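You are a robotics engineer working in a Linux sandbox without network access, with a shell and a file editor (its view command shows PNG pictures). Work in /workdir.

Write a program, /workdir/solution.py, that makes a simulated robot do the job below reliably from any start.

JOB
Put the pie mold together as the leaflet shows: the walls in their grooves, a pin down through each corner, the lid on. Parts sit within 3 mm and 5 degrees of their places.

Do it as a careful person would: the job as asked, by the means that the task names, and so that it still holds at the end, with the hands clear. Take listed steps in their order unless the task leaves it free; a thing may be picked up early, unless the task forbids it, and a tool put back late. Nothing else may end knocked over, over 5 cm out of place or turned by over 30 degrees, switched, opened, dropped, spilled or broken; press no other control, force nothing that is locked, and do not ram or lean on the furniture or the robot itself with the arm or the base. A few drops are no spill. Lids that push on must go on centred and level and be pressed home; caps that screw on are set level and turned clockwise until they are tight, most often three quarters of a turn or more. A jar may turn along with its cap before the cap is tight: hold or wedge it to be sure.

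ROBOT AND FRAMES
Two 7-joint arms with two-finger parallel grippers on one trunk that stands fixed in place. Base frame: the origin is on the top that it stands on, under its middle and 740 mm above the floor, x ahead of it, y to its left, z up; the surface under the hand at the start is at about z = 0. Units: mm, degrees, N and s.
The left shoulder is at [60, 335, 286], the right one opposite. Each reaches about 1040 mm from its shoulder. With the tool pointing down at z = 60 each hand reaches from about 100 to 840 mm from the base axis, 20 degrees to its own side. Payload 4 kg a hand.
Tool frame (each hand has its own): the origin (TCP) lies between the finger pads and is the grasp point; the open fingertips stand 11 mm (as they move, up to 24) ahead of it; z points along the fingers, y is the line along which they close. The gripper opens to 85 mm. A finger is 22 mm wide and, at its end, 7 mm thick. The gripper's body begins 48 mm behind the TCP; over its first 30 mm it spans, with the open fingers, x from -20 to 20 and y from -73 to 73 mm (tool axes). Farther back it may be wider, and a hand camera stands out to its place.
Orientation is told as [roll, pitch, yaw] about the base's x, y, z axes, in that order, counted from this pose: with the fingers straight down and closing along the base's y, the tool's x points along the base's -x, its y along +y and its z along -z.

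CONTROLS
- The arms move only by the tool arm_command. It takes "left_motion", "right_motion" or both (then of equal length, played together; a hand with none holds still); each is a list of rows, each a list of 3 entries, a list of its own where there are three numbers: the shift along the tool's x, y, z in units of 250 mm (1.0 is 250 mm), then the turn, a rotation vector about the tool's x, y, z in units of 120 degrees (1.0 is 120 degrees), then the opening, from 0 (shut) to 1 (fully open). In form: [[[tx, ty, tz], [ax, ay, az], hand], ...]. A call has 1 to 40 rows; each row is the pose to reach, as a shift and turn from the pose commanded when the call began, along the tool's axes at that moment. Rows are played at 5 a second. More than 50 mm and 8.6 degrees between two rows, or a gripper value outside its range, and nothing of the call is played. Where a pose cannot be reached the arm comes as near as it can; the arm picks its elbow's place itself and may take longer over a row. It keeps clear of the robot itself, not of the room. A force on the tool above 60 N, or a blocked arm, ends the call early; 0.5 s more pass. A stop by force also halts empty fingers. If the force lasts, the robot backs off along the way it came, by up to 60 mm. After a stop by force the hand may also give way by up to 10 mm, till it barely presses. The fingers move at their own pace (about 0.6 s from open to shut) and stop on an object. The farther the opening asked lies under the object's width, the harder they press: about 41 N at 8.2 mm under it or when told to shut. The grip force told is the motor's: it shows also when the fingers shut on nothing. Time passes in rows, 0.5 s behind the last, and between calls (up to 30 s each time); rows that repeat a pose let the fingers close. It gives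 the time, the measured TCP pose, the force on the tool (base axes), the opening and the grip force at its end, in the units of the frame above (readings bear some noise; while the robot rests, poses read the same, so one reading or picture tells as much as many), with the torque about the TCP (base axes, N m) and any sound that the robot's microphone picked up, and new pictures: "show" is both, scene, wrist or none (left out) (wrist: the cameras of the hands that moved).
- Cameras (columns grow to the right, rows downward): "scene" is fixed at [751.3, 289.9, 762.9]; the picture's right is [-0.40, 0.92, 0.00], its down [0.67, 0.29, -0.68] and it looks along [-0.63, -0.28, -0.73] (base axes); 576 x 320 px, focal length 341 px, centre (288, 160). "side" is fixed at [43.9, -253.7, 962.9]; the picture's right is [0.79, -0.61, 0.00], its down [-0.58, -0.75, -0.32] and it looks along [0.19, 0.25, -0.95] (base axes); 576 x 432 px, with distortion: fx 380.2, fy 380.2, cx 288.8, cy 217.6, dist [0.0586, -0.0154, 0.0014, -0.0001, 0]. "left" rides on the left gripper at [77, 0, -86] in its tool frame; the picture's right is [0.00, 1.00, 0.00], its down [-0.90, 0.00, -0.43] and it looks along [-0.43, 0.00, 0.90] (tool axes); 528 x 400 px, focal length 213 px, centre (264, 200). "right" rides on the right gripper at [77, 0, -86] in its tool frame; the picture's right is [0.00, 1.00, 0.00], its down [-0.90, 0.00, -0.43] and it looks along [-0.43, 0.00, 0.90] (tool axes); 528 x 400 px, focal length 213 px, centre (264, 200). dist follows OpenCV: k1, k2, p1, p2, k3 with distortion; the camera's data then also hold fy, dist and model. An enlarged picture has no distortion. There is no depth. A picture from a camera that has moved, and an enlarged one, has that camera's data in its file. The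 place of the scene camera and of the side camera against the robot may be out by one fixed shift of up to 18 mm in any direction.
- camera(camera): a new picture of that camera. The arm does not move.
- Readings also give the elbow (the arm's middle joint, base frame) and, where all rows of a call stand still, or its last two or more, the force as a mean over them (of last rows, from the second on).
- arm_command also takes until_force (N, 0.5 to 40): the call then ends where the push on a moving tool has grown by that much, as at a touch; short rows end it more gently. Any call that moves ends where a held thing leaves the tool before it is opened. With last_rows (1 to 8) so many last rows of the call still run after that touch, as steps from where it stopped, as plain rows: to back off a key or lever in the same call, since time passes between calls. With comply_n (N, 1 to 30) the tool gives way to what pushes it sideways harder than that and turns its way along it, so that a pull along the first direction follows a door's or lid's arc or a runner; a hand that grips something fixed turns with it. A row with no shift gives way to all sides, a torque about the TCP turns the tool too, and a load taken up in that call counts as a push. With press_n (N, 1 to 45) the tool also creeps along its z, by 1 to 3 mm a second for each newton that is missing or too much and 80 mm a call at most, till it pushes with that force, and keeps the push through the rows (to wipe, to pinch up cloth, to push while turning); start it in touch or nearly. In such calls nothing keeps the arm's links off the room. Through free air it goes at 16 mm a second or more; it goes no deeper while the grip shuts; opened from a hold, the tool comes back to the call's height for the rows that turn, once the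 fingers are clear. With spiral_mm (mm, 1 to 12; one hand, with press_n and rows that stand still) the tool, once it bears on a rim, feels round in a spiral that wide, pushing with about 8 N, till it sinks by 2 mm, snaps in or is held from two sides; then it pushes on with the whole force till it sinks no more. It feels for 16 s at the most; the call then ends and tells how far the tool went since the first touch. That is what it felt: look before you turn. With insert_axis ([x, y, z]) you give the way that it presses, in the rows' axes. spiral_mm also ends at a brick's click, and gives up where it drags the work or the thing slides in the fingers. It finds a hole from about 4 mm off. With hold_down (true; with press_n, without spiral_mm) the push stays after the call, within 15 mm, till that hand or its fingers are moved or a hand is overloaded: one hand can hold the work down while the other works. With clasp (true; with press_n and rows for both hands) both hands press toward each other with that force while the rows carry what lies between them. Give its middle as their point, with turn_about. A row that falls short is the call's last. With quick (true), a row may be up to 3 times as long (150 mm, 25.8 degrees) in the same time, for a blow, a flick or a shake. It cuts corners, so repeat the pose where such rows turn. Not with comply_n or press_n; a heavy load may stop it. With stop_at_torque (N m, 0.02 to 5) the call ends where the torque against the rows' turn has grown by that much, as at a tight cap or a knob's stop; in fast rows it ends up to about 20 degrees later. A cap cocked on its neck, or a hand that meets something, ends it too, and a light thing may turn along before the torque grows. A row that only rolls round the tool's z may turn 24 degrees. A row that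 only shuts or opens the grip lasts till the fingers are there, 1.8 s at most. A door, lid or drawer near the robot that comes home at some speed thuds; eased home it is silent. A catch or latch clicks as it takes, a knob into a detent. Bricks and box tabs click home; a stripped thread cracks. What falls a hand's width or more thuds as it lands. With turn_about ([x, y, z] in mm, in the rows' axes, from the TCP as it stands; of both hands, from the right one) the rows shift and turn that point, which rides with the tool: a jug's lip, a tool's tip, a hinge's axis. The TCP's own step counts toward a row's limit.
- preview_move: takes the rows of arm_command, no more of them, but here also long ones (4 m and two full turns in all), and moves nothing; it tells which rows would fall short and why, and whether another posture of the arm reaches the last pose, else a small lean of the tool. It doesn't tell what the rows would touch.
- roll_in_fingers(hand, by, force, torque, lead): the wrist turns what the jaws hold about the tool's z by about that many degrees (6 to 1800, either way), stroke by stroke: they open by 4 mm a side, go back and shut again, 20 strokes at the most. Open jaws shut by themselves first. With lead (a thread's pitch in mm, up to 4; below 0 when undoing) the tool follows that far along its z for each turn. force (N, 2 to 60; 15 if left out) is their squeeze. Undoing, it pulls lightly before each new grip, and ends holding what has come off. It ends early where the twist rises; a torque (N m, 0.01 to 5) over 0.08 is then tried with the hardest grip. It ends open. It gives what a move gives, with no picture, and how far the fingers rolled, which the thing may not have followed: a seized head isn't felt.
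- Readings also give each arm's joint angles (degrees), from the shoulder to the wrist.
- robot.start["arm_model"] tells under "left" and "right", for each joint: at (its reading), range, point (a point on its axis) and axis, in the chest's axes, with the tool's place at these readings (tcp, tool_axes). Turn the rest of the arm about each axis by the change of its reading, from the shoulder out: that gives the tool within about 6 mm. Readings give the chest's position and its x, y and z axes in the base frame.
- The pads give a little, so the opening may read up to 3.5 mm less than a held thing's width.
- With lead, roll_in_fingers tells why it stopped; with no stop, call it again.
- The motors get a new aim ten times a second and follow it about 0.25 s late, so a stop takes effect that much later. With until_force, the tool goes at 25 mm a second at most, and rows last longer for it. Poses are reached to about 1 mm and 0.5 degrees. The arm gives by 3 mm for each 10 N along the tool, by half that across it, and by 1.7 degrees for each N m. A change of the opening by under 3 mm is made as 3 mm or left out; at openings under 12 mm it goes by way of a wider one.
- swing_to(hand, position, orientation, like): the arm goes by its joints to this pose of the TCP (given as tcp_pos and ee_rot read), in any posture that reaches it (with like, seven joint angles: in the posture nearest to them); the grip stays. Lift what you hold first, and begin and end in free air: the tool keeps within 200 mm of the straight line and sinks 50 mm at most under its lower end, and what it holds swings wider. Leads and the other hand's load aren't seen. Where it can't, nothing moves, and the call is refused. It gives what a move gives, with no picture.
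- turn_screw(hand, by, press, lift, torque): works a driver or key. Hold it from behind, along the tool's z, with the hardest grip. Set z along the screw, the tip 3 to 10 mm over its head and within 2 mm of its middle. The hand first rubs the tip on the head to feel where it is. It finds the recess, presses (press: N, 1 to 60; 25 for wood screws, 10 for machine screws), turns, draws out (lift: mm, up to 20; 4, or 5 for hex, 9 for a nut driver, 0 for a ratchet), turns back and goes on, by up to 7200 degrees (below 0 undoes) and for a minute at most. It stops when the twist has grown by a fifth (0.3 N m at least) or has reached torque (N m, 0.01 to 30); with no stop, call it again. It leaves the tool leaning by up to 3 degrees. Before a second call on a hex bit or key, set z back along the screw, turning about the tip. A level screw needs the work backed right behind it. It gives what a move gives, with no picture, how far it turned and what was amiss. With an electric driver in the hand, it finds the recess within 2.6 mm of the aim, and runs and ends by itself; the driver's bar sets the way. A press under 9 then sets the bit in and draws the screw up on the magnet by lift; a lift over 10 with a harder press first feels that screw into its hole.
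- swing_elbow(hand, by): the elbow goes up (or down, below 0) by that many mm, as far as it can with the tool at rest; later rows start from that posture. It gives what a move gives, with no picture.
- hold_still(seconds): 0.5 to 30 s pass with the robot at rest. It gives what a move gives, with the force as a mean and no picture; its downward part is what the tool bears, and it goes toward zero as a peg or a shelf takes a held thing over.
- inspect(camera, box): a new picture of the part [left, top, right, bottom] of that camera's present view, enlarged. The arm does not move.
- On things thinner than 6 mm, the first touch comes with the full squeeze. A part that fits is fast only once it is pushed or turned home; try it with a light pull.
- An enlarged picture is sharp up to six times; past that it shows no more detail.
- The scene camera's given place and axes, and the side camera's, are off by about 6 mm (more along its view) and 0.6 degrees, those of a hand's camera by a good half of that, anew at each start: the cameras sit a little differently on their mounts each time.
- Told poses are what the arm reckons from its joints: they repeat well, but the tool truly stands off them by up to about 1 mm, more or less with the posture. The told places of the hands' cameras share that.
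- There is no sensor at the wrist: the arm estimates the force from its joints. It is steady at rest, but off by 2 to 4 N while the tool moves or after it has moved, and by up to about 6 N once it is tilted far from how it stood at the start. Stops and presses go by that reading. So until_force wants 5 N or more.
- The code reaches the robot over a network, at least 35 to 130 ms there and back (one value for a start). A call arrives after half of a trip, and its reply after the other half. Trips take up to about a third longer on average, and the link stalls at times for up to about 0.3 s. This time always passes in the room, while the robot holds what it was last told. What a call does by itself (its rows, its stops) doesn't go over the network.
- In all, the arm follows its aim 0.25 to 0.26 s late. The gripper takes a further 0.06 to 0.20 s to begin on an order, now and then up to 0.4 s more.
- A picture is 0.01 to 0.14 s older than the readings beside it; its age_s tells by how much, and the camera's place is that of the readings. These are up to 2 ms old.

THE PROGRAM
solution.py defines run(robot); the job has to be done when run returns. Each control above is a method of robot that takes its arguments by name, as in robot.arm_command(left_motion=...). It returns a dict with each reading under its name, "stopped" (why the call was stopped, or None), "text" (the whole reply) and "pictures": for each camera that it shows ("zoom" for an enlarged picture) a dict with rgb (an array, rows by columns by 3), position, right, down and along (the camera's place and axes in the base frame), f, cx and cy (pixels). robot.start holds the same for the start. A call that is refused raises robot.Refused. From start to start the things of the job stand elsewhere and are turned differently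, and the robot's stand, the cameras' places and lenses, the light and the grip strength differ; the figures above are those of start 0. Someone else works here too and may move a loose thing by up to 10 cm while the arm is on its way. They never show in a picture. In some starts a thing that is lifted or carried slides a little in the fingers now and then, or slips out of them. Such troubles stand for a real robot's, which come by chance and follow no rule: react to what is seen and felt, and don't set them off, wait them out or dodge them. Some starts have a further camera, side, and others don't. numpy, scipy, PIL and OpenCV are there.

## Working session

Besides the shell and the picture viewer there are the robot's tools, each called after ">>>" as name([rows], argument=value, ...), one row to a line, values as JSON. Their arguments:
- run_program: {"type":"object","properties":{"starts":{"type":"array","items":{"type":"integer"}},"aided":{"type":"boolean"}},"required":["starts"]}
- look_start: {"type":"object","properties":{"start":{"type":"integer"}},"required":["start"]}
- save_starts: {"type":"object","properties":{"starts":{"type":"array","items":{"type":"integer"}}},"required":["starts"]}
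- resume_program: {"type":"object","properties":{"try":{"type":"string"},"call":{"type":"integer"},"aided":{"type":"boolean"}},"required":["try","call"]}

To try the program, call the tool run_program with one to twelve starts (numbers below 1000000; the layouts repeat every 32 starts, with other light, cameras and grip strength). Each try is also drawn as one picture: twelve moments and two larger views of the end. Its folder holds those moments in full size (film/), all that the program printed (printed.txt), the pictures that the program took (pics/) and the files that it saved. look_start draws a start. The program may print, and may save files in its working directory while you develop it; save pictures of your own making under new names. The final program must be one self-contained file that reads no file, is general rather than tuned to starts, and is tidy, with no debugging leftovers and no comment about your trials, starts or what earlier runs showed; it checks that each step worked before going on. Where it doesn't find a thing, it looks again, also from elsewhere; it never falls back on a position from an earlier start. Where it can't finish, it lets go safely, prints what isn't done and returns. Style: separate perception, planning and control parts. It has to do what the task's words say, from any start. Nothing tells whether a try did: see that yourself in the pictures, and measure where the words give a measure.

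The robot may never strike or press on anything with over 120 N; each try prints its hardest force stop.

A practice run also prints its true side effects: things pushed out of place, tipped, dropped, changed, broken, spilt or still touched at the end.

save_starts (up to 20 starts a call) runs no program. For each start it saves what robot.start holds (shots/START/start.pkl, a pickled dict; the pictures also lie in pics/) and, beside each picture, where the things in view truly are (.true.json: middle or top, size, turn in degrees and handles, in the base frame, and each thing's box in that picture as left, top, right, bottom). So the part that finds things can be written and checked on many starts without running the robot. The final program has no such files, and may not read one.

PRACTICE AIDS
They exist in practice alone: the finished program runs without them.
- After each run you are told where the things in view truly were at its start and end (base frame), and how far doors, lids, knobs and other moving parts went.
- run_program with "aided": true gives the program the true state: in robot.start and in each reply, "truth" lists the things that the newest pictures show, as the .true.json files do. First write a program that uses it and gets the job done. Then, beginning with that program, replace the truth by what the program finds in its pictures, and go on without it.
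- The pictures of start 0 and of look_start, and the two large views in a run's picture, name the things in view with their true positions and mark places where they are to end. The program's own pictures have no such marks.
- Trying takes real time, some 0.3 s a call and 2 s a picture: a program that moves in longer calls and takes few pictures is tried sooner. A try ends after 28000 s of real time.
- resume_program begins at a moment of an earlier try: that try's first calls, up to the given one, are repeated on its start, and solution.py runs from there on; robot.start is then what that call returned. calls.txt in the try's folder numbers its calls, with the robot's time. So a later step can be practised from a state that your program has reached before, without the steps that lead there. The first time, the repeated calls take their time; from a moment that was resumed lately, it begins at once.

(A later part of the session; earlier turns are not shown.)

```bash
cd /workdir; cat dev/measure.py; python dev/measure.py <<'EOF'
truly, at the end (base frame, mm): pie mold base middle [267.0, 18.0, 4.0], turned -88.0 degrees; long mold wall middle [227.0, 16.0, 37.0], turned -88.0 degrees; short mold wall middle [270.0, -63.0, 37.0], turned 2.0 degrees; long mold wall middle [308.0, 19.0, 37.0], turned 92.0 degrees; short mold wall middle [265.0, 100.0, 37.0], turned -178.0 degrees; corner pin middle [220.0, 102.0, 54.0], turned -89.0 degrees; corner pin middle [309.0, 105.0, 54.0], turned -87.0 degrees; corner pin middle [225.0, -69.0, 54.0], turned -89.0 degrees; corner pin middle [314.0, -66.0, 54.0], turned -91.0 degrees; pie mold lid middle [267.0, 19.0, 79.0], turned -88.0 degrees
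truly, at the end (base frame, mm): pie mold base middle [265.0, 76.0, 4.0], turned -93.0 degrees; long mold wall middle [305.0, 74.0, 37.0], turned 87.0 degrees; short mold wall middle [261.0, -5.0, 37.0], turned -3.0 degrees; long mold wall middle [224.0, 78.0, 37.0], turned -93.0 degrees; short mold wall middle [269.0, 157.0, 37.0], turned 177.0 degrees; corner pin middle [224.0, 163.0, 54.0], turned -92.0 degrees; corner pin middle [314.0, 159.0, 54.0], turned -92.0 degrees; corner pin middle [216.0, -7.0, 54.0], turned -122.0 degrees; corner pin middle [305.0, -11.0, 54.0], turned -92.0 degrees; pie mold lid middle [265.0, 77.0, 79.0], turned 87.0 degrees
truly, at the end (base frame, mm): pie mold base middle [185.0, 137.0, 4.0], turned -66.0 degrees; long mold wall middle [222.0, 153.0, 37.0], turned 115.0 degrees; short mold wall middle [151.0, 211.0, 37.0], turned -155.0 degrees; long mold wall middle [148.0, 120.0, 37.0], turned -65.0 degrees; short mold wall middle [219.0, 63.0, 37.0], turned 24.0 degrees; corner pin middle [109.0, 197.0, 54.0], turned -36.0 degrees; corner pin middle [190.0, 232.0, 54.0], turned -97.0 degrees; corner pin middle [180.0, 41.0, 54.0], turned -96.0 degrees; corner pin middle [261.0, 78.0, 54.0], turned -95.0 degrees; pie mold lid middle [184.0, 137.0, 79.0], turned -65.0 degrees
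truly, at the end (base frame, mm): pie mold base middle [234.0, 74.0, 4.0], turned -93.0 degrees; long mold wall middle [193.0, 75.0, 37.0], turned -93.0 degrees; short mold wall middle [230.0, -8.0, 37.0], turned -3.0 degrees; long mold wall middle [274.0, 72.0, 37.0], turned 88.0 degrees; short mold wall middle [237.0, 155.0, 37.0], turned 176.0 degrees; corner pin middle [193.0, 161.0, 54.0], turned -94.0 degrees; corner pin middle [282.0, 156.0, 54.0], turned -62.0 degrees; corner pin middle [185.0, -10.0, 54.0], turned -93.0 degrees; corner pin middle [274.0, -14.0, 54.0], turned -64.0 degrees; pie mold lid middle [233.0, 73.0, 79.0], turned -93.0 degrees
truly, at the end (base frame, mm): pie mold base middle [257.0, 92.0, 4.0], turned -104.0 degrees; long mold wall middle [217.0, 101.0, 37.0], turned -104.0 degrees; short mold wall middle [237.0, 13.0, 37.0], turned -14.0 degrees; long mold wall middle [296.0, 82.0, 37.0], turned 76.0 degrees; short mold wall middle [276.0, 170.0, 37.0], turned 166.0 degrees; corner pin middle [234.0, 185.0, 54.0], turned -49.0 degrees; corner pin middle [320.0, 163.0, 54.0], turned -77.0 degrees; corner pin middle [192.0, 19.0, 54.0], turned -74.0 degrees; corner pin middle [279.0, -2.0, 54.0], turned -103.0 degrees; pie mold lid middle [256.0, 92.0, 79.0], turned -104.0 degrees
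truly, at the end (base frame, mm): pie mold base middle [186.0, 136.0, 4.0], turned -76.0 degrees; long mold wall middle [225.0, 146.0, 37.0], turned 105.0 degrees; short mold wall middle [206.0, 57.0, 37.0], turned 15.0 degrees; long mold wall middle [146.0, 126.0, 37.0], turned -76.0 degrees; short mold wall middle [166.0, 215.0, 37.0], turned -166.0 degrees; corner pin middle [122.0, 208.0, 54.0], turned -77.0 degrees; corner pin middle [207.0, 229.0, 54.0], turned -77.0 degrees; corner pin middle [163.0, 42.0, 54.0], turned -46.0 degrees; corner pin middle [250.0, 64.0, 54.0], turned -77.0 degrees; pie mold lid middle [186.0, 136.0, 79.0], turned -75.0 degrees
truly, at the end (base frame, mm): pie mold base middle [269.0, 94.0, 4.0], turned -105.0 degrees; long mold wall middle [230.0, 105.0, 37.0], turned -106.0 degrees; short mold wall middle [290.0, 172.0, 37.0], turned 164.0 degrees; long mold wall middle [308.0, 83.0, 37.0], turned 75.0 degrees; short mold wall middle [247.0, 16.0, 37.0], turned -15.0 degrees; corner pin middle [248.0, 188.0, 54.0], turned 74.0 degrees; corner pin middle [334.0, 164.0, 54.0], turned -105.0 degrees; corner pin middle [203.0, 24.0, 54.0], turned -74.0 degrees; corner pin middle [289.0, 0.0, 54.0], turned 151.0 degrees; pie mold lid middle [268.0, 94.0, 79.0], turned -106.0 degrees
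truly, at the end (base frame, mm): pie mold base middle [265.0, 80.0, 4.0], turned -90.0 degrees; long mold wall middle [305.0, 79.0, 37.0], turned 90.0 degrees; short mold wall middle [265.0, 161.0, 37.0], turned 179.0 degrees; long mold wall middle [224.0, 80.0, 37.0], turned -90.0 degrees; short mold wall middle [265.0, -1.0, 37.0], turned -1.0 degrees; corner pin middle [220.0, 166.0, 54.0], turned -120.0 degrees; corner pin middle [310.0, 165.0, 54.0], turned -91.0 degrees; corner pin middle [220.0, -5.0, 54.0], turned -90.0 degrees; corner pin middle [309.0, -5.0, 54.0], turned -70.0 degrees; pie mold lid middle [265.0, 80.0, 79.0], turned 90.0 degrees
truly, at the end (base frame, mm): pie mold base middle [267.0, 91.0, 4.0], turned -112.0 degrees; long mold wall middle [305.0, 76.0, 37.0], turned 68.0 degrees; short mold wall middle [237.0, 16.0, 37.0], turned -22.0 degrees; long mold wall middle [229.0, 106.0, 37.0], turned -113.0 degrees; short mold wall middle [298.0, 166.0, 37.0], turned 158.0 degrees; corner pin middle [341.0, 153.0, 54.0], turned -116.0 degrees; corner pin middle [259.0, 186.0, 54.0], turned -115.0 degrees; corner pin middle [194.0, 30.0, 54.0], turned -82.0 degrees; corner pin middle [277.0, -5.0, 54.0], turned -83.0 degrees; pie mold lid middle [268.0, 91.0, 79.0], turned -112.0 degrees
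truly, at the end (base frame, mm): pie mold base middle [205.0, 121.0, 4.0], turned -101.0 degrees; long mold wall middle [245.0, 113.0, 37.0], turned 79.0 degrees; short mold wall middle [220.0, 201.0, 37.0], turned 169.0 degrees; long mold wall middle [165.0, 129.0, 37.0], turned -101.0 degrees; short mold wall middle [189.0, 41.0, 37.0], turned -12.0 degrees; corner pin middle [178.0, 213.0, 54.0], turned -102.0 degrees; corner pin middle [264.0, 196.0, 54.0], turned -72.0 degrees; corner pin middle [144.0, 46.0, 54.0], turned -102.0 degrees; corner pin middle [232.0, 28.0, 54.0], turned -71.0 degrees; pie mold lid middle [204.0, 121.0, 79.0], turned -101.0 degrees
EOF
ls runs/045_start220/film | tr '\n' ' '
```

```text
import re,sys,numpy as np
# paste of "truly, at the end" lines on stdin
for line in sys.stdin:
    it=re.findall(r'(pie mold base|long mold wall|short mold wall|corner pin|pie mold lid) middle \[([^\]]*)\], turned (-?[\d.]+)',line)
    if not it: continue
    P=[(n,np.array(eval(c)),float(y)) for n,c,y in it];b=[p for p in P if 'base' in p[0]][0]
    a=np.radians(b[2]);R=np.array([[np.cos(a),np.sin(a)],[-np.sin(a),np.cos(a)]])
    G={'long mold wall':(0,40.6,37),'short mold wall':(80.9,0,37),'corner pin':(84.25,44.25,54),'pie mold lid':(0,0,79)}
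    e=[];t=[]
    for n,c,y in P:
        if n in G:
            e.append(np.linalg.norm(np.r_[np.abs(R@(c-b[1])[:2]),c[2]]-G[n]))
            if 'pin' not in n: t.append(abs((y-b[2]+45)%90-45))
    print(line[:4],len(e),'parts; worst %.1f mm, %.0f deg'%(max(e),max(t)))
trul 9 parts; worst 1.4 mm, 0 deg
trul 9 parts; worst 1.3 mm, 0 deg
trul 9 parts; worst 1.7 mm, 1 deg
trul 9 parts; worst 2.2 mm, 1 deg
trul 9 parts; worst 2.6 mm, 0 deg
trul 9 parts; worst 1.6 mm, 1 deg
trul 9 parts; worst 1.5 mm, 1 deg
trul 9 parts; worst 1.9 mm, 1 deg
trul 9 parts; worst 1.5 mm, 1 deg
trul 9 parts; worst 1.9 mm, 1 deg
00_0s.png 01_47s.png 02_112s.png 03_158s.png 04_226s.png 05_316s.png 06_441s.png 07_610s.png 08_843s.png 09_984s.png 10_1151s.png 11_1292s.png 
```

View /workdir/runs/045_start226/film.png

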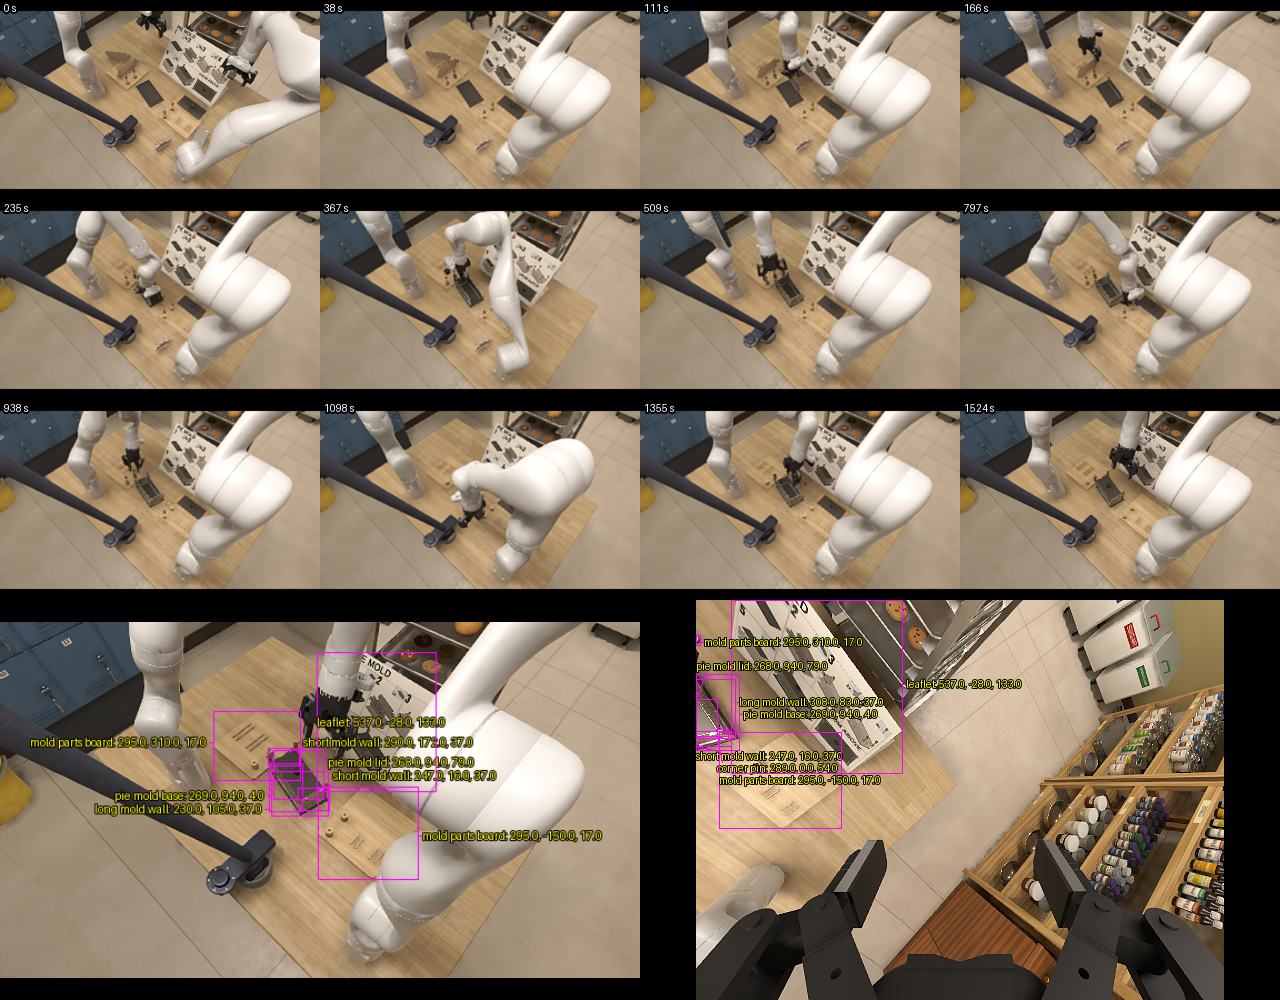

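```bash
cd /workdir && cmp solution.py dev/solution_045.py && echo same && wc -l solution.py && python -m py_compile solution.py && echo compiles && grep -nE "truth|open\(|pickle|np\.load|imread|DEV" solution.py | head; ls runs | tail -12
```

```text
same
2470 solution.py
compiles
043_start178
044_start175
045_start220
045_start221
045_start222
045_start223
045_start224
045_start225
045_start226
045_start227
045_start228
045_start229
```

```bash
cd /workdir && for s in 220 221 222 223 224 225 226 227 228 229; do echo "== $s"; cat runs/045_start$s/printed.txt | tail -15; done
```

```text
== 220
setback: the right arm was stopped: stopped in row 4 (right hand): the held thing left the tool; the commanded pose is now the measured one
a lid does not sit in its place
the pie mold is together
== 221
the pie mold is together
== 222
the pie mold is together
== 223
setback: no short wall is in sight
the pie mold is together
== 224
the pie mold is together
== 225
the pie mold is together
== 226
setback: the left arm was stopped: stopped in row 6 (left hand): the held thing left the tool; the commanded pose is now the measured one
setback: a corner pin slipped out of the fingers
setback: the left arm was stopped: stopped in row 1 (left hand): the held thing left the tool; the commanded pose is now the measured one
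setback: the right arm was stopped: stopped in row 5 (right hand): the held thing left the tool; the commanded pose is now the measured one
the pie mold is together
== 227
setback: the left arm was stopped: stopped in row 8 (left hand): the held thing left the tool; the commanded pose is now the measured one
the pie mold is together
== 228
setback: the left arm was stopped: stopped in row 4 (left hand): the held thing left the tool; the commanded pose is now the measured one
the pie mold is together
== 229
the pie mold is together
```

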